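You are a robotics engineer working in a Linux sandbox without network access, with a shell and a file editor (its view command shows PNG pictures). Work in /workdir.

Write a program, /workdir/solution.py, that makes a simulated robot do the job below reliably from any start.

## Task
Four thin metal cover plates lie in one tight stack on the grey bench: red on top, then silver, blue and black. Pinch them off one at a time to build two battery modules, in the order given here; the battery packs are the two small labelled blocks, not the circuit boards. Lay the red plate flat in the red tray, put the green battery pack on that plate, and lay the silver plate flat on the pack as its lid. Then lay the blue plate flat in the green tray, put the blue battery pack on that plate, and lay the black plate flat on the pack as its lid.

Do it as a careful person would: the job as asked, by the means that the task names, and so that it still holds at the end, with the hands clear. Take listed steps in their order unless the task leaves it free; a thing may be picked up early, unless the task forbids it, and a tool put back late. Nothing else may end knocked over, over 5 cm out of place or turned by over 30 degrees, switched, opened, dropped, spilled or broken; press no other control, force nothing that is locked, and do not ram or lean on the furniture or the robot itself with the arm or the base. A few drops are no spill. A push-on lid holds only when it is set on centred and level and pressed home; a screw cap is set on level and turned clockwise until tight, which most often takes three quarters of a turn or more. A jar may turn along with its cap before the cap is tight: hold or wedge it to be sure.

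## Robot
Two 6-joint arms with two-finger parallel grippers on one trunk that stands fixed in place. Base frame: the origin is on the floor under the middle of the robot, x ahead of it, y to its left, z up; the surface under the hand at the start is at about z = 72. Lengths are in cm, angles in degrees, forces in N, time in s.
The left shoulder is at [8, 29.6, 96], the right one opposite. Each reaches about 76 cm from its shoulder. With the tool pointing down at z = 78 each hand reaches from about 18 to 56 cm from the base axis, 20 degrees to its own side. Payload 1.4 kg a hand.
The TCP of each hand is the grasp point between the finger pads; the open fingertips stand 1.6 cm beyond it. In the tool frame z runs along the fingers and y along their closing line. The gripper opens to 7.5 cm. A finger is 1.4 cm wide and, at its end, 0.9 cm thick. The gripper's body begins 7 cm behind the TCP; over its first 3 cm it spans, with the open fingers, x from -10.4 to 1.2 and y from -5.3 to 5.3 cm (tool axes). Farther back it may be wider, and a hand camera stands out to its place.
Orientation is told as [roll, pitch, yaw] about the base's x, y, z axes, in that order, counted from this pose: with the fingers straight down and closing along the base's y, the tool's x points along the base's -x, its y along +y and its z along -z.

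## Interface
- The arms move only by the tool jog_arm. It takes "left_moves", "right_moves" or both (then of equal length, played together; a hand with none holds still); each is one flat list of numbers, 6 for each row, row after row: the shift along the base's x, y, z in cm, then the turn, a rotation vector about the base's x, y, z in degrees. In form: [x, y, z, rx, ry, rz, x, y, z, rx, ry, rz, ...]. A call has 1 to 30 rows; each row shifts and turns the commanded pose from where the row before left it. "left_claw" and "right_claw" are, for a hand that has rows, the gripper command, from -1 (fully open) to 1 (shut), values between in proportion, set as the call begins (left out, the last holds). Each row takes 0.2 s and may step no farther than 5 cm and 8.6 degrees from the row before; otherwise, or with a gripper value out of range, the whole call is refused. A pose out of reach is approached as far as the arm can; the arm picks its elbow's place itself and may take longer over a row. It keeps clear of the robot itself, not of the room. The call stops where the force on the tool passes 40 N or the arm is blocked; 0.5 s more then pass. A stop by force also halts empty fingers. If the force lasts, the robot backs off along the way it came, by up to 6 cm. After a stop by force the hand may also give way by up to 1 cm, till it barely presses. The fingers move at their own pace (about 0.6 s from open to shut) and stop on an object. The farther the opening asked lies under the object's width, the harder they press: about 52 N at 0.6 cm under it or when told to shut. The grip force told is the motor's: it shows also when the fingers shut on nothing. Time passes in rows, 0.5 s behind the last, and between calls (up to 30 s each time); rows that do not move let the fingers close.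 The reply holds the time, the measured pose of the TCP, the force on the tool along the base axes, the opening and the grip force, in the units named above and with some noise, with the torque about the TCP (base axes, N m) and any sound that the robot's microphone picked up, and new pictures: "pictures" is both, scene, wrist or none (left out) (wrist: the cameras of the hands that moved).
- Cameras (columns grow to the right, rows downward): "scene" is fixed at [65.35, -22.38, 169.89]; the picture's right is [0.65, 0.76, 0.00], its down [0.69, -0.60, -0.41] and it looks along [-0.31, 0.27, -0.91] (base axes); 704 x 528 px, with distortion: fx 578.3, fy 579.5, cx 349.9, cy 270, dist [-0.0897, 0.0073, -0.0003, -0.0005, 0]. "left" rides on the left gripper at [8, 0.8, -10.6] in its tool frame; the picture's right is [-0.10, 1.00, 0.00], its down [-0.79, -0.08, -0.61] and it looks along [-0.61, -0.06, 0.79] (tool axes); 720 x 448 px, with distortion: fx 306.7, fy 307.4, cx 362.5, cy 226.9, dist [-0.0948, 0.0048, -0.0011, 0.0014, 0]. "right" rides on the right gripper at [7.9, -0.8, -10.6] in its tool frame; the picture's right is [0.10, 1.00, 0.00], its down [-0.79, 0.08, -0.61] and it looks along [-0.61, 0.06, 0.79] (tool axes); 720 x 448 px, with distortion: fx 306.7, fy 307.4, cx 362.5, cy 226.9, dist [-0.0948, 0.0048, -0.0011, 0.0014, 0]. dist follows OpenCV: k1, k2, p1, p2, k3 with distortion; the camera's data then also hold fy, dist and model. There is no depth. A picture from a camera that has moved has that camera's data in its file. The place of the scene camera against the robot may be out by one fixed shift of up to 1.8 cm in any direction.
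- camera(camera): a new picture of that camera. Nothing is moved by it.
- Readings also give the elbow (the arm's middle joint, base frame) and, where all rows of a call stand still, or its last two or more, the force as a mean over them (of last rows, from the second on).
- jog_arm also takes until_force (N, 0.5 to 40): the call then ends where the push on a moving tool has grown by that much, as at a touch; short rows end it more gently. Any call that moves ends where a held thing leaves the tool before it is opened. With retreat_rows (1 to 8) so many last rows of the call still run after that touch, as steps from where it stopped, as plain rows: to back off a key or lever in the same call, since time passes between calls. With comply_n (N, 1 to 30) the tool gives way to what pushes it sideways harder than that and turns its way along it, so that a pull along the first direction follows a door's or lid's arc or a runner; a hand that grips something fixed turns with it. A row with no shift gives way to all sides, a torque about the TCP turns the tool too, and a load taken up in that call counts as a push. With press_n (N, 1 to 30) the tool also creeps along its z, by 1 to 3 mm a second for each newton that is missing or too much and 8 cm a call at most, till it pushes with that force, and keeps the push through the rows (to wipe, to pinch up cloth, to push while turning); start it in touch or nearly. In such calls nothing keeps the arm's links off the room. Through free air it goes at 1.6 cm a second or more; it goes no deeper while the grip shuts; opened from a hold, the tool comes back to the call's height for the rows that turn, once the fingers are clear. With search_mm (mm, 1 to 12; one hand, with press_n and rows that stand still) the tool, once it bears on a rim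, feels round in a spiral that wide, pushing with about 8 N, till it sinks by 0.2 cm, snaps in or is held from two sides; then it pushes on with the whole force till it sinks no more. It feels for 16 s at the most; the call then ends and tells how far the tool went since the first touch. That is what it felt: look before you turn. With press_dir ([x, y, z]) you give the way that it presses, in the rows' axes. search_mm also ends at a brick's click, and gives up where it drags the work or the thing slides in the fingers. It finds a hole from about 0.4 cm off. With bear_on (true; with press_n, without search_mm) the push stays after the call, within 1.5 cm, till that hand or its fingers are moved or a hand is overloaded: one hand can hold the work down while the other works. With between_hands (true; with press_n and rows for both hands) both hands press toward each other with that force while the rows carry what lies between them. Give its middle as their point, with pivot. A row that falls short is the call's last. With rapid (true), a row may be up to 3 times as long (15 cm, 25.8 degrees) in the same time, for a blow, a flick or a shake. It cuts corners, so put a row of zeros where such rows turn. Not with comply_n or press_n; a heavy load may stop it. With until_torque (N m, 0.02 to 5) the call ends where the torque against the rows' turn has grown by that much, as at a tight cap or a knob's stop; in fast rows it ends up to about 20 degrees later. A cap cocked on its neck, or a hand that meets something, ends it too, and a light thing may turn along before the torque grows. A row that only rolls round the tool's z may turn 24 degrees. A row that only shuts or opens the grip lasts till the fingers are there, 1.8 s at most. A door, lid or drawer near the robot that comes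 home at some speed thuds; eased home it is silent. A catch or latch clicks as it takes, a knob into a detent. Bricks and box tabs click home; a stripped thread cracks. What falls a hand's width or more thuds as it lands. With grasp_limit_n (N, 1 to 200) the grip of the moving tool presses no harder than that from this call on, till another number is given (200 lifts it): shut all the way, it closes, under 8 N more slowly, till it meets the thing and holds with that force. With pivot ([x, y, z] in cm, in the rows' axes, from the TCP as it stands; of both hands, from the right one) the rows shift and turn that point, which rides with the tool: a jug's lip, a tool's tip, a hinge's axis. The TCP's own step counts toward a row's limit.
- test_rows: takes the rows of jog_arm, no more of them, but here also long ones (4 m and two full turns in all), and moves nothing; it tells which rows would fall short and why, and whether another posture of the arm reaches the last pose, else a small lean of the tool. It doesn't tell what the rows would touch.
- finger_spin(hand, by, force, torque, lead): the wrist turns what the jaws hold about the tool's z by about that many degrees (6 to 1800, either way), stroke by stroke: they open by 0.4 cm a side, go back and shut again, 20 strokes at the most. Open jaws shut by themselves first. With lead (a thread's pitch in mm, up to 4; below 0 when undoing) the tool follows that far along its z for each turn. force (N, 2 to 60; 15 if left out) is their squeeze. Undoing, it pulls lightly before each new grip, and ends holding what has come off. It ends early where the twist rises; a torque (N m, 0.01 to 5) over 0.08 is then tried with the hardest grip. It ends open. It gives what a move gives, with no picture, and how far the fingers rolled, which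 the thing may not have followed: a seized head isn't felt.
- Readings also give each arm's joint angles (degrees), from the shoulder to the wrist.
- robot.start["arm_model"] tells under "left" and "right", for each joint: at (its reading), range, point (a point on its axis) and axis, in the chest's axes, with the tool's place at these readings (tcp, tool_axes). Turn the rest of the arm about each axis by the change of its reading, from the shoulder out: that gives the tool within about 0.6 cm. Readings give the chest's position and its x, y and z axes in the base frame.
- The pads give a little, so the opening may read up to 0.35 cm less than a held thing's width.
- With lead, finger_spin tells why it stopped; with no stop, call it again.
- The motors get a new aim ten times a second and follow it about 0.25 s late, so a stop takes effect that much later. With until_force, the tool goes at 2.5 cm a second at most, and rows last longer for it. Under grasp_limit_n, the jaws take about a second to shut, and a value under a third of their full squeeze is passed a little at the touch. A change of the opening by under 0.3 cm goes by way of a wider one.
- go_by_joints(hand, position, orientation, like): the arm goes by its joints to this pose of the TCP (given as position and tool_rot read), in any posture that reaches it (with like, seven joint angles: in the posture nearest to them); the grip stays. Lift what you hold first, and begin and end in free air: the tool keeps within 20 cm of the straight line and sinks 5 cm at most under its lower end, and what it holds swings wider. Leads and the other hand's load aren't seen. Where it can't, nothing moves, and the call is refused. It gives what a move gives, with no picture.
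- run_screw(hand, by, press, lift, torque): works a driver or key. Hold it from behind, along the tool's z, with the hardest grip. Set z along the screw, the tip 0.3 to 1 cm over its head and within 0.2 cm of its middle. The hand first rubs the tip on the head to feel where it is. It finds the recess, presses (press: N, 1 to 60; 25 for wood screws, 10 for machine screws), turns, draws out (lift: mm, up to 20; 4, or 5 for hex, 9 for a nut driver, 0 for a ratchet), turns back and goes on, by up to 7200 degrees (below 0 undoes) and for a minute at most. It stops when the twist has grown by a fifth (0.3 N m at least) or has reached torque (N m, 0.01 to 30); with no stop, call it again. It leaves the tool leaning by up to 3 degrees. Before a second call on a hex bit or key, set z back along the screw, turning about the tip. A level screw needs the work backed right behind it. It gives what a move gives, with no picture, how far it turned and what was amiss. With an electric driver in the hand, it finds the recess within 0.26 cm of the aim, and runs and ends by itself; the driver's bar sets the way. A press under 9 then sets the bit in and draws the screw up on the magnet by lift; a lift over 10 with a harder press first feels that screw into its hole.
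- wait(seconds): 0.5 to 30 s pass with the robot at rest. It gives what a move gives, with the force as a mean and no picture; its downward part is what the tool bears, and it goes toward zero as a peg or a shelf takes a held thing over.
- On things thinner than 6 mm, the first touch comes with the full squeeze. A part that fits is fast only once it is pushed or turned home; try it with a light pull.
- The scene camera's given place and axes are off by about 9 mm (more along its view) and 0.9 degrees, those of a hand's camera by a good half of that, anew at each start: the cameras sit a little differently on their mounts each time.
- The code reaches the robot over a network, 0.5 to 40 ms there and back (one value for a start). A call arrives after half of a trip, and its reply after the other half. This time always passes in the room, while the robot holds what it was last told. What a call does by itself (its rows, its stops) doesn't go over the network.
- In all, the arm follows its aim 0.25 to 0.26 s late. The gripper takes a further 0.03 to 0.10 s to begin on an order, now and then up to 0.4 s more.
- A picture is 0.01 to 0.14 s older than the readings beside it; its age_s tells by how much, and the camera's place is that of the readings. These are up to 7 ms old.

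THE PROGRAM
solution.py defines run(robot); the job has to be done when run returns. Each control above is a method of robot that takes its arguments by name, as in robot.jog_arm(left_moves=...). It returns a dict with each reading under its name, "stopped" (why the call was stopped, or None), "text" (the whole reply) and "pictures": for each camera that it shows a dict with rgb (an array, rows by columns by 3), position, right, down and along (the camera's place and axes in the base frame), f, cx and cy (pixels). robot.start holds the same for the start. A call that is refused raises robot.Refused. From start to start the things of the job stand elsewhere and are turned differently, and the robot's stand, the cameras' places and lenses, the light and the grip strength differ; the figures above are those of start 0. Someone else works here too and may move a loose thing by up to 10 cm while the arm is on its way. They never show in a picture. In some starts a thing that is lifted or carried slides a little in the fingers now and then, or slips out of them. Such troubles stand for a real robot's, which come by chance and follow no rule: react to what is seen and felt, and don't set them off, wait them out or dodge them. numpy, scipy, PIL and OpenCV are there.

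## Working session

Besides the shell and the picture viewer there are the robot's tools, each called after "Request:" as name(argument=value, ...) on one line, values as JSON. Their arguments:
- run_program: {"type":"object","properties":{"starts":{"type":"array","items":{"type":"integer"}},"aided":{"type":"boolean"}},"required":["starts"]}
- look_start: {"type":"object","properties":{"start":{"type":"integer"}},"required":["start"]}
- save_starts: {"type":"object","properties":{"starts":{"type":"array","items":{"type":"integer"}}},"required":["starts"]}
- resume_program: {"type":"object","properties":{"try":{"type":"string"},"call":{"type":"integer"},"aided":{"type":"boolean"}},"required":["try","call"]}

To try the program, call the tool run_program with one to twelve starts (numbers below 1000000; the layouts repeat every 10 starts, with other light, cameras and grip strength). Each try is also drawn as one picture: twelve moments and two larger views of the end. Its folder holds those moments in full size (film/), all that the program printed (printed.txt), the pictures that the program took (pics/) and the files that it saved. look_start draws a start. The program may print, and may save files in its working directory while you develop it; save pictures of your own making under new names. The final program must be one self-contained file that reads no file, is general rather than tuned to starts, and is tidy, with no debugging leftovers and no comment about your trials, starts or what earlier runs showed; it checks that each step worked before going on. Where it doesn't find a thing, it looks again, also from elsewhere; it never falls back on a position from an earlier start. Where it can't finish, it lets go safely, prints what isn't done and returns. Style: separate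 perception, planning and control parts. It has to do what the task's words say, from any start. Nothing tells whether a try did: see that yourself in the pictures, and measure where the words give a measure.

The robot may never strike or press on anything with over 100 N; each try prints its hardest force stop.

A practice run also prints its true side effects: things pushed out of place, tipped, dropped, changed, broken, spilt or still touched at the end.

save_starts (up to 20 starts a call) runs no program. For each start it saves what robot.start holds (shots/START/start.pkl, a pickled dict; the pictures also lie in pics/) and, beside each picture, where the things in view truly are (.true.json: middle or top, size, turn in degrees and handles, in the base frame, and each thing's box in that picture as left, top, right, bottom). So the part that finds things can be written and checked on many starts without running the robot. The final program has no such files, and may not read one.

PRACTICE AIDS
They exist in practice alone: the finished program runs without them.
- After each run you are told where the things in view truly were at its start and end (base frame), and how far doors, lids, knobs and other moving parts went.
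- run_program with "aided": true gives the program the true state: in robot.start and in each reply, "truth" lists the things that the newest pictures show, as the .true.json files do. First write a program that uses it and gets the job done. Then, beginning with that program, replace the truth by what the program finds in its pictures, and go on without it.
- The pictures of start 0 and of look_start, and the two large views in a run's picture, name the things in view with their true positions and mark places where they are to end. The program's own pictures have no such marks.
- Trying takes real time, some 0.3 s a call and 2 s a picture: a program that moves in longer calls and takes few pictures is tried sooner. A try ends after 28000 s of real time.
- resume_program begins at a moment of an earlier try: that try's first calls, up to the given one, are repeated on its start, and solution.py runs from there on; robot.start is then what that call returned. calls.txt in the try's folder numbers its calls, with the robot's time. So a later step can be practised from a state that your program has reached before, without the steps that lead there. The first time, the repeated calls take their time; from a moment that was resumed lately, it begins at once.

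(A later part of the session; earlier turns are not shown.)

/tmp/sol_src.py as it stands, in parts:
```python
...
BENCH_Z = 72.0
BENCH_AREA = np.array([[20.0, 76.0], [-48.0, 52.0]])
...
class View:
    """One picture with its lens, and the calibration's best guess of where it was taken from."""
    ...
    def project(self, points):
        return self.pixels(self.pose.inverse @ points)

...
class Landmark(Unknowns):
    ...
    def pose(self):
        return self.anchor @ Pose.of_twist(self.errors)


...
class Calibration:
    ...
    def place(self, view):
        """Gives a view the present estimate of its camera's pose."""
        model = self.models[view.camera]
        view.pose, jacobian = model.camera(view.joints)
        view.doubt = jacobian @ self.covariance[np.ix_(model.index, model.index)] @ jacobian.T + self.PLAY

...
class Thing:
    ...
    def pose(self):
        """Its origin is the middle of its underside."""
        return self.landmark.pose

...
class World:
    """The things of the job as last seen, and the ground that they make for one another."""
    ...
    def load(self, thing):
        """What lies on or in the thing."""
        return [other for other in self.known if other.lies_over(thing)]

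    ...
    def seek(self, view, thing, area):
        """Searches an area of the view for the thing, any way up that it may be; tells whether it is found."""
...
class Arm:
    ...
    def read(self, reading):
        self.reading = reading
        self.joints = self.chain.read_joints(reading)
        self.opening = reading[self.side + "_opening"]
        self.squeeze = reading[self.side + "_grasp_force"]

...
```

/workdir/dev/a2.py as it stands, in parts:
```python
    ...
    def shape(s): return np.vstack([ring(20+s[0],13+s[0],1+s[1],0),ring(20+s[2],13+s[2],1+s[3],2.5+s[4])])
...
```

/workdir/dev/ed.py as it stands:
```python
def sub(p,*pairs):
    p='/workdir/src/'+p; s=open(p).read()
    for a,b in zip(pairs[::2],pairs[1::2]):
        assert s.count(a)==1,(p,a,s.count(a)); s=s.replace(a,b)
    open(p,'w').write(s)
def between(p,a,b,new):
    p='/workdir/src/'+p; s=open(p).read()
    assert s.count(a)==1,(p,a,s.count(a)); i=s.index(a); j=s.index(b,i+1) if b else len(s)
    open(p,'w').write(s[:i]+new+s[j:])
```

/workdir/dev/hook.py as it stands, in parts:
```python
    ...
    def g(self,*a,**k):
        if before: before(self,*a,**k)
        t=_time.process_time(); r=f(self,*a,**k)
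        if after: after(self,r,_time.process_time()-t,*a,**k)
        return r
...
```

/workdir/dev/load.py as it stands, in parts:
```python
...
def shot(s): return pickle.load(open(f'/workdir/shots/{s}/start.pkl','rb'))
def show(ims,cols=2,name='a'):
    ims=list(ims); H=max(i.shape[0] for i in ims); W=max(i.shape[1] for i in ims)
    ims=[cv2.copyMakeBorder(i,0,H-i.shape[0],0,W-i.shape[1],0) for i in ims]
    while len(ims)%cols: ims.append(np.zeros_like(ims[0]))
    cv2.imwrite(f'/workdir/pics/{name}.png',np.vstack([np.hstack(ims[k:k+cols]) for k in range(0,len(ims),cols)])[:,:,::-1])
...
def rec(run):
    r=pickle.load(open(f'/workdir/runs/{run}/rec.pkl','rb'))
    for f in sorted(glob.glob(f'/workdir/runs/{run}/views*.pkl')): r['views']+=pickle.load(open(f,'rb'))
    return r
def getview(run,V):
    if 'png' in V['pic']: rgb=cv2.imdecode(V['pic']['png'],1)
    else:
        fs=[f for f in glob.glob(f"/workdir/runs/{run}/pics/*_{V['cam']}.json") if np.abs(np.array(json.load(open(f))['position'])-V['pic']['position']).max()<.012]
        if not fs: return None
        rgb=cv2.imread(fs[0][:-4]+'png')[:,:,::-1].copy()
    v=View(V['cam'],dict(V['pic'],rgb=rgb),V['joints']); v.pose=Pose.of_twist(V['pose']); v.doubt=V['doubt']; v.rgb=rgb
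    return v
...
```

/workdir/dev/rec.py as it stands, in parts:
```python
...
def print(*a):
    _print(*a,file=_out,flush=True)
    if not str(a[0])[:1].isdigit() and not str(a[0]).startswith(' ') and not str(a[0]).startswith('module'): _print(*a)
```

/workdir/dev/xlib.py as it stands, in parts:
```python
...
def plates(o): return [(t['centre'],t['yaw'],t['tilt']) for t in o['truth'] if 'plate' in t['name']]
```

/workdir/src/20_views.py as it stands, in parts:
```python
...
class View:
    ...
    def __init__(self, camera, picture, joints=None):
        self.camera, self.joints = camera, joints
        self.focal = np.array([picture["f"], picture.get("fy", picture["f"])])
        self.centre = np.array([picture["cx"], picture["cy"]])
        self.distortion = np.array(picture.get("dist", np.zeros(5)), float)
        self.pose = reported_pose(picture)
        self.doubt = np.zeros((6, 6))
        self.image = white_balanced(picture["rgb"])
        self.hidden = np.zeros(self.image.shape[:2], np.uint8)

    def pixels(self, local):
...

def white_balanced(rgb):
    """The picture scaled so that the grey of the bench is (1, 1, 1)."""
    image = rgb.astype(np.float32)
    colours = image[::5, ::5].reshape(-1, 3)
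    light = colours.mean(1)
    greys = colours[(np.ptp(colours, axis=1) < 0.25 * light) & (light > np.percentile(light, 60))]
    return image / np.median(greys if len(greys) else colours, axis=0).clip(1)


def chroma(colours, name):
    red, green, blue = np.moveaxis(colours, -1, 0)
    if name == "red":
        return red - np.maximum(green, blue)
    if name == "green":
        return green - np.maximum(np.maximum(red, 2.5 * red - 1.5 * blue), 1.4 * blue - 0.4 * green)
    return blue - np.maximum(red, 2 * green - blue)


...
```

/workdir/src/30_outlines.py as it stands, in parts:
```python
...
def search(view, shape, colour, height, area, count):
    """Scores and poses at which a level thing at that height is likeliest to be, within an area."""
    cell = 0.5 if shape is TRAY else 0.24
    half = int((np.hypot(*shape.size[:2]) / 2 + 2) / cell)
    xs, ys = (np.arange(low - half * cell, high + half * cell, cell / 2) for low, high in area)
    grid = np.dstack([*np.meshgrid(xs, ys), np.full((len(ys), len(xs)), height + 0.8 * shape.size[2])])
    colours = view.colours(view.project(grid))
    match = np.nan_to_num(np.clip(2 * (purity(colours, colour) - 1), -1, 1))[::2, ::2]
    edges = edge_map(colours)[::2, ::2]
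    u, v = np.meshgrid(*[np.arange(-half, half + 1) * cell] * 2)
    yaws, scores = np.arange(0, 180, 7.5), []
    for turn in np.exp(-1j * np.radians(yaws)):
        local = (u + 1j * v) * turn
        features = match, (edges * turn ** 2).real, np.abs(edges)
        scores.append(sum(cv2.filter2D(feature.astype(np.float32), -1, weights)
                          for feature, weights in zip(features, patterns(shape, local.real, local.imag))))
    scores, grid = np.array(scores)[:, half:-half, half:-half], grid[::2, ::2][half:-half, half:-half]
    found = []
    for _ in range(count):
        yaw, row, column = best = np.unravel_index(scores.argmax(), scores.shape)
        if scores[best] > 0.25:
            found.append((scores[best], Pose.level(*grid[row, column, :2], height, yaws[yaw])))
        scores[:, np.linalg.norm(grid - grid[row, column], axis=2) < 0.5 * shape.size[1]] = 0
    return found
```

```bash
cd /workdir && cat dev/load.py dev/hook.py dev/rec.py dev/rim.py dev/drop.py dev/lg.sh dev/sv.py dev/p1.py; ls runs
```

```text
import glob,pickle,os,json,sys
import numpy as np, cv2
np.set_printoptions(precision=2,suppress=True,linewidth=200)
SRC=''.join(open(f).read() for f in sorted(glob.glob('/workdir/src/[0-9]*.py')))
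open('/tmp/sol_src.py','w').write(SRC)
exec(compile(SRC,'/tmp/sol_src.py','exec'))
def shot(s): return pickle.load(open(f'/workdir/shots/{s}/start.pkl','rb'))
def show(ims,cols=2,name='a'):
    ims=list(ims); H=max(i.shape[0] for i in ims); W=max(i.shape[1] for i in ims)
    ims=[cv2.copyMakeBorder(i,0,H-i.shape[0],0,W-i.shape[1],0) for i in ims]
    while len(ims)%cols: ims.append(np.zeros_like(ims[0]))
    cv2.imwrite(f'/workdir/pics/{name}.png',np.vstack([np.hstack(ims[k:k+cols]) for k in range(0,len(ims),cols)])[:,:,::-1])
def draw(im,v,shape,pose,col=(255,255,0)):
    for c,_ in shape.contours:
        for p in outline(v,pose,c)[1]:
            if 0<=p[0]<im.shape[1]-1 and 0<=p[1]<im.shape[0]-1: im[int(p[1]+.5),int(p[0]+.5)]=col
def rec(run):
    r=pickle.load(open(f'/workdir/runs/{run}/rec.pkl','rb'))
    for f in sorted(glob.glob(f'/workdir/runs/{run}/views*.pkl')): r['views']+=pickle.load(open(f,'rb'))
    return r
def getview(run,V):
    if 'png' in V['pic']: rgb=cv2.imdecode(V['pic']['png'],1)
    else:
        fs=[f for f in glob.glob(f"/workdir/runs/{run}/pics/*_{V['cam']}.json") if np.abs(np.array(json.load(open(f))['position'])-V['pic']['position']).max()<.012]
        if not fs: return None
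        rgb=cv2.imread(fs[0][:-4]+'png')[:,:,::-1].copy()
    v=View(V['cam'],dict(V['pic'],rgb=rgb),V['joints']); v.pose=Pose.of_twist(V['pose']); v.doubt=V['doubt']; v.rgb=rgb
    return v
def crop(v,p,half=80,size=280,im=None):
    c=v.project(np.array(p)); return cv2.resize(cv2.getRectSubPix(v.rgb if im is None else im,(2*half,2*half),(float(c[0]),float(c[1]))),(size,size),interpolation=cv2.INTER_CUBIC)
def world_of(r,V):
    st=dict(r['start']); W=World(st)
    for t in W.things:
        if str(t) in V['things']:
            if str(t) in V.get('side',()): t.shape=PACK_ON_SIDE
            tw,layer,ns=V['things'][str(t)]; W.put(t,Pose.of_twist(tw)); t.layer=layer
            if not ns: t.stacked_on=()
    return W
def gv(run,r,i):
    V=r['views'][i]; v=getview(run,V)
    if 'hidden' in V: v.hidden=cv2.imdecode(V['hidden'],0)
    return v,world_of(r,V),V
def annotated(v,W,hid=True):
    im=v.rgb.copy()
    if hid: cv2.drawContours(im,cv2.findContours(v.hidden,cv2.RETR_LIST,cv2.CHAIN_APPROX_NONE)[0],-1,(255,0,255),1)
    for t in W.known: draw(im,v,t.shape,t.pose)
    return im


# ---- dev hooks ----
def _truth_of(rec,thing,pose):
    key={'tray':'tray','pack':'battery pack','plate':'plate'}[thing.shape.name]
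    c=[t for t in (rec.truth or []) if key in t['name'] and 'yaw' in t]
    if not c: return ''
    mid=pose@[0,0,thing.shape.size[2]/2]; t=min(c,key=lambda t:np.linalg.norm((t['centre']-mid)*[1,1,3]))
    return 'err %s yaw %.0f tilt %.0f/%.0f'%(mid-t['centre'],wrapped(pose.yaw-t['yaw']-90*(thing.shape is PACK),180),pose.tilt,t['tilt'])
def _wrap(cls,name,after=None,before=None):
    f=getattr(cls,name)
    def g(self,*a,**k):
        if before: before(self,*a,**k)
        t=_time.process_time(); r=f(self,*a,**k)
        if after: after(self,r,_time.process_time()-t,*a,**k)
        return r
    setattr(cls,name,g)
R=None; LAST={}
def _keep(w,view,dt):
    arm=w.arm if view.camera!='scene' else None
    R.views.append(dict(n=R.n,cam=view.camera,pic=R.pic,joints=view.joints,opening=arm.opening if arm else None,pose=view.pose.twist,doubt=view.doubt,hand=arm.hand.twist if arm else None,hidden=cv2.imencode('.png',view.hidden)[1],
        held=str(w.load.thing) if w.load else None,side=[str(t) for t in w.world.known if t.shape is PACK_ON_SIDE],things={str(t):(t.pose.twist,t.layer,len(t.stacked_on)) for t in w.world.known},truth=R.truth))
    print('  look v%d %s n%d t%.0f cpu %.1f'%(len(R.views)-1,view.camera,R.n,R.t,dt))
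_wrap(Worker,'look',_keep); _wrap(Worker,'survey',_keep)
_fo=fit_outline
def fit_outline(*a):
    LAST['s']=_fo(*a); return LAST['s']
def _tr(w,r,dt,view,thing,**k):
    s=LAST.get('s')
    if r is None and thing.shape is TRAY: return
    if r and thing.shape is TRAY and s.support>.8: return
    print('    track',thing,r,'vis %.2f sup %.2f sur %.0f'%(s.visible,s.support,s.surprise) if s and r is not None else '',_truth_of(R,thing,thing.pose))
_wrap(World,'track',_tr)
def _bf(w,r,dt,v,t,g): LAST['f']=r; LAST['sh']=t.shape
_wrap(World,'best_fit',_bf)
def _sk(w,r,dt,view,thing,area):
    f=LAST['f']; print('    seek',thing,'SIDE' if r and thing.shape is PACK_ON_SIDE else '',r,'cpu %.1f'%dt,'merit %.2f vis %.2f at %s'%(f.merit,f.sighting.visible,f.pose.p) if f else '',_truth_of(R,thing,thing.pose) if r else '')
_wrap(World,'seek',_sk)
_wrap(Worker,'take',before=lambda w,t,g:print(' TAKE',t,'n%d t%.0f'%(R.n,R.t),g.side,'shallow' if g.shallow else 'deep','risk %.1f strain %.1f'%(g.risk,g.strain),g.closing.twist))
_wrap(Worker,'drag',before=lambda w,t,s,o,e:print('DRAG',t,'n%d'%R.n,t.pose.p,'tilt %.0f'%t.pose.tilt,'to',e.p))
_wrap(Planner,'drag',lambda p,r,dt,v,t:print('  dragplan cpu %.1f'%dt,r and (r[0],r[1].twist)))
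_wrap(Job,'set_aside',before=lambda j,t,g,o=None:print('ASIDE',t,o is not None))
_wrap(Job,'find',before=lambda j,t:print(' FIND',t,'n%d'%R.n,t.whereabouts.ravel()))
_wrap(Planner,'module_place',lambda p,r,dt,tray,parts:print('  module cpu %.1f'%dt,r and (tray.pose.inverse@r).twist))
def _ff(w,r,dt,plate,grip): LAST['face']=r; print('  felt %.2f deeper %.2f'%(w.tip_errors[w.arm.side][-1],w.deeper),((plate.pose@grip.closing).inverse@r).twist)
_wrap(Worker,'felt_pose',_ff)
_wrap(Arm,'feel_down',lambda a,r,dt:print('    give %.2f'%r))
_wrap(Planner,'spare_place',lambda p,r,dt,*a:print('  spare cpu %.1f'%dt,r[0] and r[0].twist))
_wrap(Worker,'pinch',lambda w,r,dt,p,g:print('  pinch',r,'n%d t%.0f'%(R.n,R.t),(LAST['face'].inverse@w.arm.hand).twist,w.arm.opening,w.arm.squeeze))
_wrap(Worker,'clasp',lambda w,r,dt,p,g:print('  clasp',r,'n%d t%.0f'%(R.n,R.t),((p.pose@g.closing).inverse@w.arm.hand).twist,w.arm.opening,w.arm.squeeze))
_wrap(Worker,'tip_over',before=lambda w,g:print('TIP OVER n%d'%R.n,g.twist))
def _sd(w,goal): LAST['goal']=goal; LAST['thing']=w.load.thing; LAST['hand']=w.over(goal)[1]
_wrap(Worker,'set_down',lambda w,r,dt,goal:print('  RESULT',LAST['thing'],(goal.inverse@LAST['thing'].pose).twist),_sd)
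_wrap(Worker,'let_go',before=lambda w:print('  let go n%d t%.0f'%(R.n,R.t),(LAST['hand'].inverse@w.arm.hand).twist if 'hand' in LAST else ''))
def run(robot):
    global R
    R=Rec(robot)
    try: Job(R).run()
    finally:
        R.save(); print('end n%d t%.0f cpu %.0f'%(R.n,R.t,_time.process_time()))


# ---- dev recorder ----
import pickle, time as _time
np.set_printoptions(precision=2, suppress=True, linewidth=200)
class Rec:
    def __init__(s, robot):
        s.r=robot; s.start=robot.start; s.Refused=robot.Refused; s.n=0; s.log=[]; s.views=[]; s.truth={}; s.t=0; s.note(robot.start)
    def note(s,o):
        if o.get('truth'): s.truth=o['truth']
        s.t=o.get('time_s',s.t)
    def __getattr__(s, name):
        def call(*a,**k):
            o=getattr(s.r,name)(*a,**k); s.n+=1; s.note(o)
            s.log.append((name,k,{a:b for a,b in o.items() if a!='pictures'}))
            if o.get('stopped'): print('   STOP',s.n,o['stopped'])
            for c,p in (o.get('pictures') or {}).items(): s.pic=dict({a:b for a,b in p.items() if a!='rgb'},png=cv2.imencode('.png',p['rgb'])[1])
            return o
        return call
    def save(s):
        st={k:v for k,v in s.start.items() if k!='pictures'}; st['pictures']={c:{a:b for a,b in p.items() if a!='rgb'} for c,p in s.start['pictures'].items()}
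        pickle.dump(dict(start=st,log=s.log,views=[]),open('rec.pkl','wb'))
        for k in range(0,len(s.views),50): pickle.dump(s.views[k:k+50],open('views%02d.pkl'%(k//50),'wb'))
_out=open('out.txt','w'); _print=print
def print(*a):
    _print(*a,file=_out,flush=True)
    if not str(a[0])[:1].isdigit() and not str(a[0]).startswith(' ') and not str(a[0]).startswith('module'): _print(*a)


# ---- dev: forced drops on tray rims ----
_RIM=dict(rng=None,count=Counter())
RIM_N={'plate':0,'pack':3}
_carry=Worker.carry
def _carry2(w,under,offset):
    if _RIM['rng'] is None: _RIM['rng']=np.random.default_rng(int(R.start['pictures']['scene']['rgb'].sum()))
    rng=_RIM['rng']; th=w.load.thing; arm=w.arm
    if _RIM['count'][th]<RIM_N[th.shape.name]:
        _RIM['count'][th]+=1
        T=min(w.world.trays.values(),key=lambda t:t.pose.distance(under.pose))
        for _ in range(60):
            s=rng.choice([-1,1]); off=rng.uniform(-1.8,1.8)*(1 if th.shape is PACK else 2); yaw=rng.normal(0,15 if th.shape is PACK else 60)
            loc=Pose.level(rng.uniform(-8,8),s*(6.2+off),0,yaw) if rng.random()<.7 else Pose.level(s*(9.7+off),rng.uniform(-4,4),0,yaw+90)
            g=T.pose@loc
            if g.p[0]>29 and w.planner.facing(w.load.grip,g)[0]<1.5: break
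        w.go(arm.side,w.over(g)[0])
        arm.send([arm.aim],**{arm.side+'_claw':1-2*(th.shape.size[1]+2.5)/7.5})
        raise Setback('FORCED DROP of %s at n%d %s'%(th,R.n,loc.twist))
    return _carry(w,under,offset)
Worker.carry=_carry2


# ---- dev: forced drops ----
_DROP=dict(rng=None,count=Counter(),w=None)
DROP_P={'plate':0.65,'pack':0.45}
_follow=Arm.follow; _go=Worker.go
def _go2(w,side,hand):
    _DROP['w']=w; return _go(w,side,hand)
Worker.go=_go2
def _follow2(arm,path):
    w=_DROP['w']
    if _DROP['rng'] is None: _DROP['rng']=np.random.default_rng(int(R.start['pictures']['scene']['rgb'].sum())+DROP_SEED)
    rng=_DROP['rng']
    if w and w.load and arm.holds and _DROP['count'][w.load.thing]<2 and rng.random()<DROP_P[w.load.thing.shape.name]:
        _DROP['count'][w.load.thing]+=1
        aims=arm.aims_along(path,speed=4.5); k=max(1,int(len(aims)*rng.uniform(0.12,1.0)))
        arm.send(aims[:k])
        claw=1-2*(w.load.thing.shape.size[1]+1.5)/7.5
        arm.send(aims[k:k+2] or aims[-1:],**{arm.side+'_claw':claw})
        raise Setback('FORCED DROP of %s at n%d %s'%(w.load.thing,R.n,arm.hand.p))
    return _follow(arm,path)
Arm.follow=_follow2
DROP_SEED=0
#!/bin/bash
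# lg.sh RUN from-regex [lines]
grep -v 'give\|module cpu' /workdir/runs/$1/out.txt | awk '/^  look/{v=$2; next} {print v, $0}' | awk '!/track .* True vis .* sup (0\.9|1\.0)/ || /tilt [1-9]/' | grep -v 'track the .* tray True' | awk -v p="$2" '$0~p{f=1} f' | head -${3:-60} | cut -c1-150
exec(open('/workdir/dev/load.py').read())
run=sys.argv[1]; r=rec(run); ims=[]
for i in sys.argv[2:]:
    v,W,V=gv(run,r,int(i.rstrip('r'))); im=v.rgb.copy() if i.endswith('r') else annotated(v,W); cv2.putText(im,i,(5,20),0,.7,(255,255,0),2); ims.append(im)
show(ims,2 if len(ims)>1 else 1)
exec(open('/workdir/dev/load.py').read())
import time
def T(name,f):
    t=time.process_time(); r=f(); print('  ',name,'%.1fs'%(time.process_time()-t),end=' '); return r
for s in map(int,sys.argv[1:]):
    st=shot(s); W=World(st); P=Planner(W); v=View('scene',st['pictures']['scene']); W.calibration.place(v)
    for t in [*W.trays.values(),*W.packs.values(),W.plates['red']]: W.seek(v,t,BENCH_AREA)
    print('start',s,[str(t) for t in W.things if not t.known])
    if not all(t.known for t in W.things): continue
    red=W.plates['red']
    g=T('grips',lambda:P.grips(red,red.pose)); print(len(g),g[0].side,g[0].shallow,g[0].cost,g[0].closing.twist)
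    print([ (a,b.twist) for a,b in P.touches(red,g[0])])
    parts=[(red,g)]+[(p,T('grips',lambda:P.grips(p,p.pose))) for p in (W.packs['green'],W.plates['silver'])]
    m=T('module',lambda:P.module_place(W.trays['red'],parts)); print((W.trays['red'].pose.inverse@m).twist,[P.transfer(gg,m)[0] for _,gg in parts])
    r=T('spare',lambda:P.spare_place(v,red,g,red.pose.p)); print(r[0].twist)
    r=T('drag',lambda:P.drag(v,red)); print(r and (r[0],r[1].twist,r[2].p))
002_start0
003_start0
004_start0
004_start17
004_start27
004_start7
005_start1
006_start0
006_start2
006_start3
006_start4
006_start6
006_start9
007_start6
008_start6
008_start9
009_start6
009_start9
010_start3
010_start6
011_start2
011_start3
011_start6
012_start1
012_start3
012_start5
012_start8
013_start6
014_start6
015_start0
015_start1
015_start2
015_start3
015_start4
015_start9
016_start1
016_start5
016_start7
016_start8
017_start10
017_start11
017_start12
017_start5
018_start30
018_start31
018_start32
018_start33
018_start35
018_start38
019_start40
019_start41
019_start46
019_start48
020_start44
020_start47
020_start49
```

```bash
cd /workdir && cat > dev/wb.py <<'E'
exec(open('/workdir/dev/load.py').read())
starts=sorted(int(s) for s in os.listdir('/workdir/shots') if s.isdigit())
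rows=[]
for s in starts:
    st=shot(s)
    for c in ('scene','left','right'):
        p=st['pictures'][c]; v=View(c,p)
        pts=np.array([[x,y,72.] for x in np.arange(24,74,1.) for y in np.arange(-46,50,1.)])
        px=v.project(pts); ok=(px[:,0]>0)&(px[:,0]<p['rgb'].shape[1]-1)&(px[:,1]>0)&(px[:,1]<p['rgb'].shape[0]-1)
        px=px[ok].astype(int); col=p['rgb'][px[:,1],px[:,0]].astype(float)
        ch=np.log(col.clip(1)); ch=ch-ch.mean(1,keepdims=True); m=np.median(ch,0)
        good=np.abs(ch-m).max(1)<.06
        bench=np.median(col[good],0)
        norm=np.median(v.image[px[good,1],px[good,0]],0)
        rows.append((s,c,bench,np.ptp(bench)/bench.mean(),norm,good.mean(),(p['rgb'].max(2)>=254).mean()))
rows.sort(key=lambda r:-r[3])
for r in rows[:25]: print(r[0],r[1],r[2],'%.2f'%r[3],r[4],'%.2f sat %.2f'%r[5:])
print('worst normalised')
rows.sort(key=lambda r:-np.ptp(r[4]))
for r in rows[:12]: print(r[0],r[1],r[2],'%.2f'%r[3],r[4],'%.2f sat %.2f'%r[5:])
print('brightness')
rows.sort(key=lambda r:r[2].mean())
for r in rows[:5]+rows[-8:]: print(r[0],r[1],r[2],'%.2f'%r[3],r[4],'%.2f sat %.2f'%r[5:])
print(np.percentile([r[4].mean() for r in rows],[0,5,50,95,100]))
E
python3 dev/wb.py
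```

```text
173 scene [203. 171. 151.] 0.30 [0.8  0.74 0.72] 0.75 sat 0.04
117 left [136. 120. 110.] 0.21 [0.74 0.73 0.72] 0.83 sat 0.01
100 right [158. 139. 130.] 0.20 [0.85 0.85 0.85] 0.80 sat 0.01
139 scene [187. 167. 159.] 0.16 [0.94 0.94 0.95] 0.81 sat 0.02
132 right [142. 155. 167.] 0.16 [0.86 0.86 0.86] 0.79 sat 0.04
133 left [169. 153. 145.] 0.15 [0.9  0.9  0.89] 0.77 sat 0.00
121 right [163. 146. 141.] 0.15 [0.89 0.88 0.88] 0.82 sat 0.00
117 right [134. 124. 116.] 0.14 [0.89 0.88 0.87] 0.78 sat 0.00
148 left [147. 154. 169.] 0.14 [0.9  0.9  0.89] 0.76 sat 0.00
156 right [134. 143. 154.] 0.14 [0.88 0.88 0.89] 0.85 sat 0.01
15 scene [179. 167. 156.] 0.14 [0.9 0.9 0.9] 0.81 sat 0.00
159 right [140. 148. 160.] 0.13 [0.91 0.9  0.9 ] 0.82 sat 0.00
160 right [122. 113. 107.] 0.13 [0.81 0.8  0.8 ] 0.84 sat 0.00
165 right [178. 168. 156.] 0.13 [0.95 0.95 0.95] 0.85 sat 0.00
160 scene [171. 160. 150.] 0.13 [0.89 0.88 0.88] 0.81 sat 0.00
160 left [165. 156. 145.] 0.13 [0.85 0.84 0.83] 0.79 sat 0.02
18 left [175. 161. 154.] 0.13 [0.81 0.8  0.8 ] 0.79 sat 0.06
146 scene [166. 156. 146.] 0.13 [0.88 0.88 0.9 ] 0.81 sat 0.00
173 right [176. 163. 155.] 0.13 [0.83 0.83 0.83] 0.81 sat 0.06
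179 left [171. 162. 151.] 0.12 [0.9  0.9  0.89] 0.76 sat 0.02
136 left [163. 153. 144.] 0.12 [0.85 0.85 0.84] 0.75 sat 0.02
100 scene [174. 161. 154.] 0.12 [0.9  0.89 0.91] 0.84 sat 0.00
4 left [179. 170. 159.] 0.12 [0.88 0.87 0.87] 0.77 sat 0.02
104 right [181. 168. 161.] 0.12 [0.93 0.93 0.93] 0.76 sat 0.01
116 right [165. 151. 147.] 0.12 [0.87 0.86 0.86] 0.80 sat 0.00
worst normalised
173 scene [203. 171. 151.] 0.30 [0.8  0.74 0.72] 0.75 sat 0.04
114 scene [163. 163. 170.] 0.04 [0.82 0.81 0.86] 0.83 sat 0.00
129 scene [164. 165. 173.] 0.05 [0.86 0.85 0.9 ] 0.86 sat 0.00
135 scene [167. 163. 163.] 0.02 [0.88 0.88 0.92] 0.84 sat 0.00
155 scene [165. 164. 169.] 0.03 [0.87 0.85 0.89] 0.78 sat 0.01
112 scene [161. 164. 164.] 0.02 [0.89 0.9  0.92] 0.83 sat 0.00
149 scene [164. 163. 165.] 0.01 [0.9  0.89 0.92] 0.82 sat 0.00
102 scene [172. 169. 170.] 0.02 [0.87 0.87 0.9 ] 0.83 sat 0.00
165 scene [159. 152. 146.] 0.09 [0.93 0.93 0.96] 0.81 sat 0.00
5 scene [174. 168. 166.] 0.05 [0.93 0.92 0.95] 0.81 sat 0.00
144 scene [164. 163. 166.] 0.02 [0.88 0.86 0.89] 0.82 sat 0.00
121 scene [158. 151. 155.] 0.05 [0.91 0.9  0.93] 0.84 sat 0.00
brightness
136 right [116. 107. 104.] 0.11 [0.82 0.8  0.81] 0.82 sat 0.00
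17 left [115. 111. 107.] 0.07 [0.84 0.83 0.83] 0.73 sat 0.00
137 right [116. 112. 113.] 0.04 [0.81 0.79 0.81] 0.73 sat 0.00
160 right [122. 113. 107.] 0.13 [0.81 0.8  0.8 ] 0.84 sat 0.00
145 left [121. 114. 110.] 0.10 [0.87 0.86 0.86] 0.81 sat 0.00
4 right [191. 194. 192.] 0.02 [0.89 0.89 0.88] 0.78 sat 0.08
122 scene [186. 194. 203.] 0.09 [0.91 0.91 0.94] 0.81 sat 0.02
134 scene [200. 193. 190.] 0.05 [0.92 0.91 0.93] 0.85 sat 0.03
11 left [194. 193. 196.] 0.02 [0.95 0.95 0.94] 0.79 sat 0.02
128 right [188. 195. 200.] 0.06 [0.95 0.95 0.95] 0.78 sat 0.04
122 left [188. 194. 201.] 0.07 [0.92 0.92 0.92] 0.75 sat 0.01
178 scene [205. 199. 199.] 0.03 [0.92 0.92 0.93] 0.81 sat 0.06
157 scene [229. 214. 216.] 0.07 [0.92 0.91 0.94] 0.82 sat 0.16
[0.73 0.82 0.9  0.95 0.97]
```

```bash
cd /workdir && cat > /tmp/a.py <<'E'
exec(open('/workdir/dev/load.py').read())
r=rec('020_start49')
show([shot(173)['pictures']['scene']['rgb'],shot(157)['pictures']['scene']['rgb'],shot(117)['pictures']['left']['rgb'],getview('020_start49',r['views'][27]).rgb],2)
E
python3 /tmp/a.py
```

```text
(no output)
```

View /workdir/pics/a.png

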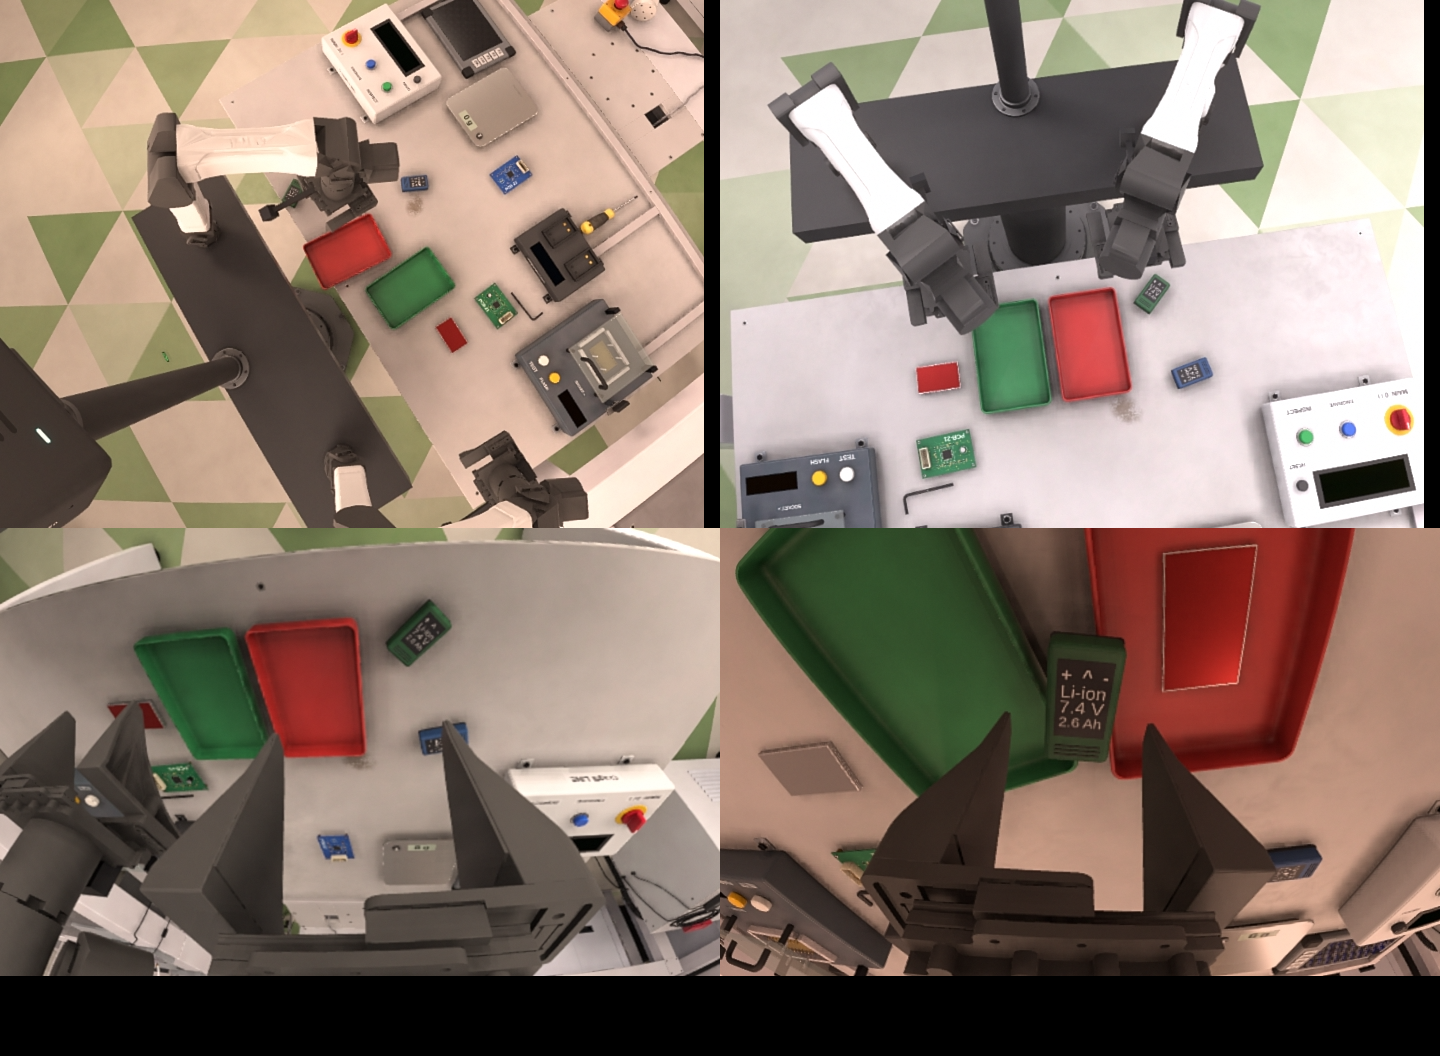

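```bash
cd /workdir && cp -r src bak/src_e && cat dev/ed.py && python3 - <<'E'
exec(open('/workdir/dev/ed.py').read())
sub('20_views.py','''        self.image = white_balanced(picture["rgb"])
        self.hidden = np.zeros(self.image.shape[:2], np.uint8)
''','''        self.image = picture["rgb"].astype(np.float32)
        self.hidden = np.zeros(self.image.shape[:2], np.uint8)
        self.image /= bench_grey(self.image, self.colours(self.project(level_grid(BENCH_AREA, 1.0, BENCH_Z))))
''')
between('20_views.py','def white_balanced(rgb):','def chroma(','''def level_grid(area, spacing, height):
    """Rows and columns of points that cover an area at this height."""
    xs, ys = np.meshgrid(*(np.arange(low, high, spacing) for low, high in area))
    return np.dstack([xs, ys, np.full(xs.shape, height)])


def bench_grey(image, samples):
    """The colour that the well lit bench has in an image, given samples of which most show the bench."""
    samples = np.vstack([samples[np.isfinite(samples[..., 0])], np.zeros(3)]) + 1
    cast = np.median(samples / samples.mean(1, keepdims=True), axis=0)
    colours = image[::5, ::5].reshape(-1, 3) / cast
    light = colours.mean(1)
    greys = light[(np.ptp(colours, axis=1) < 0.25 * light) & (light > np.percentile(light, 60))]
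    return cast * max(np.median(greys if len(greys) else light), 1)


''')
sub('30_outlines.py','''    xs, ys = (np.arange(low - half * cell, high + half * cell, cell / 2) for low, high in area)
    grid = np.dstack([*np.meshgrid(xs, ys), np.full((len(ys), len(xs)), height + 0.8 * shape.size[2])])
''','''    grid = level_grid(area + [-half * cell, half * cell], cell / 2, height + 0.8 * shape.size[2])
''')
E
grep -n "def bench_grey" -A12 src/20_views.py; python3 dev/wb.py | sed -n '26,60p'
cat > /tmp/a.py <<'E'
exec(open('/workdir/dev/load.py').read())
def old(rgb):
    image = rgb.astype(np.float32)
    colours = image[::5, ::5].reshape(-1, 3)
    light = colours.mean(1)
    greys = colours[(np.ptp(colours, axis=1) < 0.25 * light) & (light > np.percentile(light, 60))]
    return np.median(greys if len(greys) else colours, axis=0).clip(1)
for run in ['020_start49','020_start47','019_start40','018_start38','018_start30']:
    r=rec(run); out=defaultdict(list)
    for V in r['views']:
        v=getview(run,V); g=np.nanmedian((v.rgb+0.)[::9,::9]/np.where(v.image>0,v.image,np.nan)[::9,::9],axis=(0,1)); o=old(v.rgb)
        out[V['cam']].append(np.r_[g/g.mean(),g.mean(),o/o.mean(),o.mean()])
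    for c,a in out.items():
        a=np.array(a); print(run,c,len(a),'new',np.median(a[:,:3],0),'dev',np.abs(a[:,:3]-np.median(a[:,:3],0)).max(0),'old',np.median(a[:,4:7],0),np.abs(a[:,4:7]-np.median(a[:,4:7],0)).max(0),'level ratio',np.percentile(a[:,3]/a[:,7],[0,50,100]))
E
python3 /tmp/a.py
```

```text
def sub(p,*pairs):
    p='/workdir/src/'+p; s=open(p).read()
    for a,b in zip(pairs[::2],pairs[1::2]):
        assert s.count(a)==1,(p,a,s.count(a)); s=s.replace(a,b)
    open(p,'w').write(s)
def between(p,a,b,new):
    p='/workdir/src/'+p; s=open(p).read()
    assert s.count(a)==1,(p,a,s.count(a)); i=s.index(a); j=s.index(b,i+1) if b else len(s)
    open(p,'w').write(s[:i]+new+s[j:])
76:def bench_grey(image, samples):
77-    """The colour that the well lit bench has in an image, given samples of which most show the bench."""
78-    samples = np.vstack([samples[np.isfinite(samples[..., 0])], np.zeros(3)]) + 1
79-    cast = np.median(samples / samples.mean(1, keepdims=True), axis=0)
80-    colours = image[::5, ::5].reshape(-1, 3) / cast
81-    light = colours.mean(1)
82-    greys = light[(np.ptp(colours, axis=1) < 0.25 * light) & (light > np.percentile(light, 60))]
83-    return cast * max(np.median(greys if len(greys) else light), 1)
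84-
85-
86-def chroma(colours, name):
87-    red, green, blue = np.moveaxis(colours, -1, 0)
88-    if name == "red":
worst normalised
132 scene [161. 156. 155.] 0.04 [0.95 0.95 0.94] 0.81 sat 0.00
6 left [135. 128. 127.] 0.06 [0.84 0.84 0.83] 0.78 sat 0.00
176 right [144. 140. 145.] 0.03 [0.78 0.78 0.79] 0.77 sat 0.03
117 left [136. 120. 110.] 0.21 [0.74 0.73 0.73] 0.83 sat 0.01
174 left [143. 143. 143.] 0.00 [0.87 0.86 0.86] 0.78 sat 0.00
139 right [170. 156. 155.] 0.09 [0.89 0.9  0.9 ] 0.77 sat 0.01
140 right [149. 139. 143.] 0.07 [0.82 0.81 0.82] 0.73 sat 0.00
119 right [136. 138. 142.] 0.04 [0.91 0.91 0.9 ] 0.81 sat 0.00
169 right [177. 165. 160.] 0.10 [0.95 0.96 0.96] 0.82 sat 0.01
100 left [165. 155. 150.] 0.10 [0.92 0.93 0.93] 0.78 sat 0.00
108 left [125. 121. 122.] 0.03 [0.74 0.73 0.73] 0.85 sat 0.00
176 left [135. 134. 137.] 0.02 [0.84 0.83 0.83] 0.77 sat 0.00
brightness
136 right [116. 107. 104.] 0.11 [0.81 0.81 0.81] 0.82 sat 0.00
17 left [115. 111. 107.] 0.07 [0.84 0.83 0.83] 0.73 sat 0.00
137 right [116. 112. 113.] 0.04 [0.81 0.8  0.81] 0.73 sat 0.00
160 right [122. 113. 107.] 0.13 [0.81 0.81 0.81] 0.84 sat 0.00
145 left [121. 114. 110.] 0.10 [0.86 0.86 0.87] 0.81 sat 0.00
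4 right [191. 194. 192.] 0.02 [0.89 0.89 0.89] 0.78 sat 0.08
122 scene [186. 194. 203.] 0.09 [0.92 0.92 0.92] 0.81 sat 0.02
134 scene [200. 193. 190.] 0.05 [0.92 0.92 0.92] 0.85 sat 0.03
128 right [188. 195. 200.] 0.06 [0.95 0.95 0.95] 0.78 sat 0.04
122 left [188. 194. 201.] 0.07 [0.92 0.92 0.91] 0.75 sat 0.01
11 left [194. 193. 196.] 0.02 [0.95 0.95 0.94] 0.79 sat 0.02
178 scene [205. 199. 199.] 0.03 [0.92 0.92 0.93] 0.81 sat 0.06
157 scene [229. 214. 216.] 0.07 [0.93 0.92 0.92] 0.82 sat 0.16
[0.73 0.82 0.9  0.95 0.97]
020_start49 scene 8 new [1.06 1.   0.94] dev [0. 0. 0.] old [1.07 1.   0.93] [0. 0. 0.] level ratio [1. 1. 1.]
020_start49 left 61 new [1.02 0.99 0.99] dev [0.   0.01 0.01] old [1.02 0.99 0.99] [0.01 0.01 0.02] level ratio [1. 1. 1.]
020_start49 right 71 new [1.23 0.96 0.81] dev [0.02 0.   0.02] old [1.11 0.99 0.89] [0.25 0.1  0.22] level ratio [0.66 0.86 1.66]
020_start47 scene 14 new [0.99 1.   1.02] dev [0. 0. 0.] old [0.99 1.   1.01] [0. 0. 0.] level ratio [1. 1. 1.]
020_start47 left 130 new [1.01 1.02 0.98] dev [0. 0. 0.] old [1.01 1.02 0.98] [0.01 0.01 0.02] level ratio [1. 1. 1.]
020_start47 right 16 new [0.96 1.01 1.03] dev [0.01 0.   0.01] old [0.97 1.01 1.02] [0.01 0.01 0.02] level ratio [1. 1. 1.]
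019_start40 scene 10 new [1.04 0.99 0.98] dev [0. 0. 0.] old [1.04 0.99 0.97] [0. 0. 0.] level ratio [1. 1. 1.]
019_start40 left 18 new [1.04 1.   0.97] dev [0.01 0.   0.01] old [1.04 0.99 0.97] [0.01 0.01 0.02] level ratio [1. 1. 1.]
019_start40 right 85 new [1.02 0.99 0.99] dev [0.01 0.   0.01] old [1.02 0.99 0.99] [0.01 0.01 0.01] level ratio [1. 1. 1.]
018_start38 scene 6 new [1.02 0.99 0.99] dev [0. 0. 0.] old [1.02 1.   0.99] [0. 0. 0.] level ratio [1. 1. 1.]
018_start38 left 54 new [1.02 0.99 0.99] dev [0. 0. 0.] old [1.02 0.99 0.99] [0.01 0.02 0.02] level ratio [1. 1. 1.]
018_start38 right 27 new [1.02 0.99 0.99] dev [0. 0. 0.] old [1.02 0.99 0.99] [0.01 0.01 0.02] level ratio [1. 1. 1.]
018_start30 scene 1 new [0.98 0.99 1.04] dev [0. 0. 0.] old [0.97 0.99 1.03] [0. 0. 0.] level ratio [1. 1. 1.]
018_start30 left 19 new [1.   0.99 1.01] dev [0.01 0.   0.01] old [1.   0.99 1.01] [0.01 0.01 0.02] level ratio [0.99 1.   1.  ]
018_start30 right 29 new [1.02 0.99 1.  ] dev [0.01 0.   0.01] old [1.02 0.99 0.99] [0.01 0.01 0.02] level ratio [1. 1. 1.]
```

```bash
cd /workdir && ls shots/100 shots/100/pics; python3 -c "
import json;d=json.load(open('/workdir/shots/100/pics/000_scene.true.json'));print(json.dumps(d)[:1800])"; ls dev
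```

```text
shots/100:
pics
start.pkl

shots/100/pics:
000_left.json
000_left.png
000_left.true.json
000_right.json
000_right.png
000_right.true.json
000_scene.json
000_scene.png
000_scene.true.json
{"time_s": 0.0, "things": [{"name": "aluminium plate", "centre": [44.0, -27.0, 72.7], "size": [8.0, 5.0, 0.2], "yaw": -90.0, "tilt": 0, "foot_top_z": [72.6, 72.8], "box": [183, 382, 231, 419]}, {"name": "red rework tray", "centre": [46.4, 4.5, 73.2], "size": [20.0, 13.0, 2.5], "yaw": 173.0, "tilt": 0, "foot_top_z": [72.0, 74.5], "box": [318, 285, 412, 405]}, {"name": "battery pack", "centre": [43.0, 22.5, 73.1], "size": [3.8, 7.0, 2.2], "yaw": -158.0, "tilt": 0, "foot_top_z": [72.0, 74.2], "box": [423, 295, 431, 305]}, {"name": "aluminium plate", "centre": [44.0, -27.0, 72.5], "size": [8.0, 5.0, 0.2], "yaw": -90.0, "tilt": 0, "foot_top_z": [72.4, 72.6]}, {"name": "aluminium plate", "centre": [44.0, -27.0, 72.3], "size": [8.0, 5.0, 0.2], "yaw": -90.0, "tilt": 0, "foot_top_z": [72.2, 72.4]}, {"name": "green pass tray", "centre": [42.0, -13.0, 73.2], "size": [20.0, 13.0, 2.5], "yaw": 0.0, "tilt": 0, "foot_top_z": [72.0, 74.5], "box": [233, 299, 321, 422]}, {"name": "battery pack", "centre": [56.1, 25.4, 73.1], "size": [3.8, 7.0, 2.2], "yaw": -132.0, "tilt": 0, "foot_top_z": [72.0, 74.2], "box": [469, 327, 499, 368]}, {"name": "aluminium plate", "centre": [44.0, -27.0, 72.1], "size": [8.0, 5.0, 0.2], "yaw": -90.0, "tilt": 0, "foot_top_z": [72.0, 72.2]}, {"name": "circuit board", "centre": [58.0, -27.0, 72.9], "size": [10.0, 7.0, 1.9], "yaw": -86.0, "tilt": 0, "foot_top_z": [72.0, 73.8], "box": [202, 439, 267, 499]}, {"name": "inspect button", "centre": [65.0, 37.0, 78.7], "handles": [[65.0, 37.0, 79.2]], "moves": "slides", "axis": [0.0, 0.0, -1.0], "now": -0.0, "shut_open": [0.0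, 0.4], "box": [560, 358, 575, 371]}, {"name": "hex key", "centre": [65.5, -31.0, 72.2], "size": [9.5, 3.6, 0.5], "yaw": -85.0, "tilt": 0, "foot_top_z": [72.0, 72.5], "handles": [[63.9, -30.2, 72.2]]
D.pkl
E.pkl
a1.py
a2.py
a3.py
a4.py
a5.py
a6.py
a7.py
b1.py
b2.py
b3.py
b4.py
base.py
c1.py
c2.py
c3.py
c4.py
c5.py
cov.py
d1.py
drop.py
e1.py
e2.py
e3.py
e4.py
e5.py
e6.py
e7.py
e8.py
ed.py
hook.py
kin.py
lg.sh
load.py
p1.py
p2.py
r1.py
r2.py
rec.py
rim.py
sil.py
sv.py
t1.py
t2.py
t3.py
t4.py
t5.py
t6.py
t7.py
vis.py
wb.py
xlib.py
```

```bash
cd /workdir && cat > dev/i1.py <<'E'
exec(open('/workdir/dev/load.py').read())
import time
part=int(sys.argv[1]); starts=sorted(int(s) for s in os.listdir('/workdir/shots') if s.isdigit())[part::2]
if len(sys.argv)>2: starts=list(map(int,sys.argv[2:]))
_bf=World.best_fit; L={}
def bf(w,v,t,g): L['f']=_bf(w,v,t,g); return L['f']
World.best_fit=bf
for s in starts:
    st=shot(s); W=World(st); v=View('scene',st['pictures']['scene']); W.calibration.place(v)
    tr=json.load(open(f'/workdir/shots/{s}/pics/000_scene.true.json'))['things']; out=[]; bad=False
    for t in [*W.trays.values(),*W.packs.values(),W.plates['red']]:
        ok=W.seek(v,t,BENCH_AREA); f=L['f']
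        key={'tray':t.colour+' ','pack':'battery pack','plate':'plate'}[t.shape.name]
        c=[x for x in tr if key in x['name'] and 'yaw' in x]
        if ok:
            d=min([np.linalg.norm(np.array(x['centre'][:2])-t.pose.p[:2]) for x in c] or [99])
            out.append('%.2f/%.1f'%(f.merit,d)); bad|=d>3.5 or f.merit<.75
        else: out.append('MISS(%s)'%('%.2f'%f.merit if f else '-')); bad=True
    print(s,' '.join(out),'<<<' if bad else '',flush=True)
E
(python3 dev/i1.py 0 > /tmp/i0.txt 2>&1 & python3 dev/i1.py 1 > /tmp/i1.txt 2>&1; wait); cat /tmp/i0.txt /tmp/i1.txt | sort -n | grep '<<<'; cat /tmp/i0.txt /tmp/i1.txt | wc -l
```

```text
Still running in the background as job /tmp/bash_jobs.1000/50a59d4b784d (pid 4377).
```

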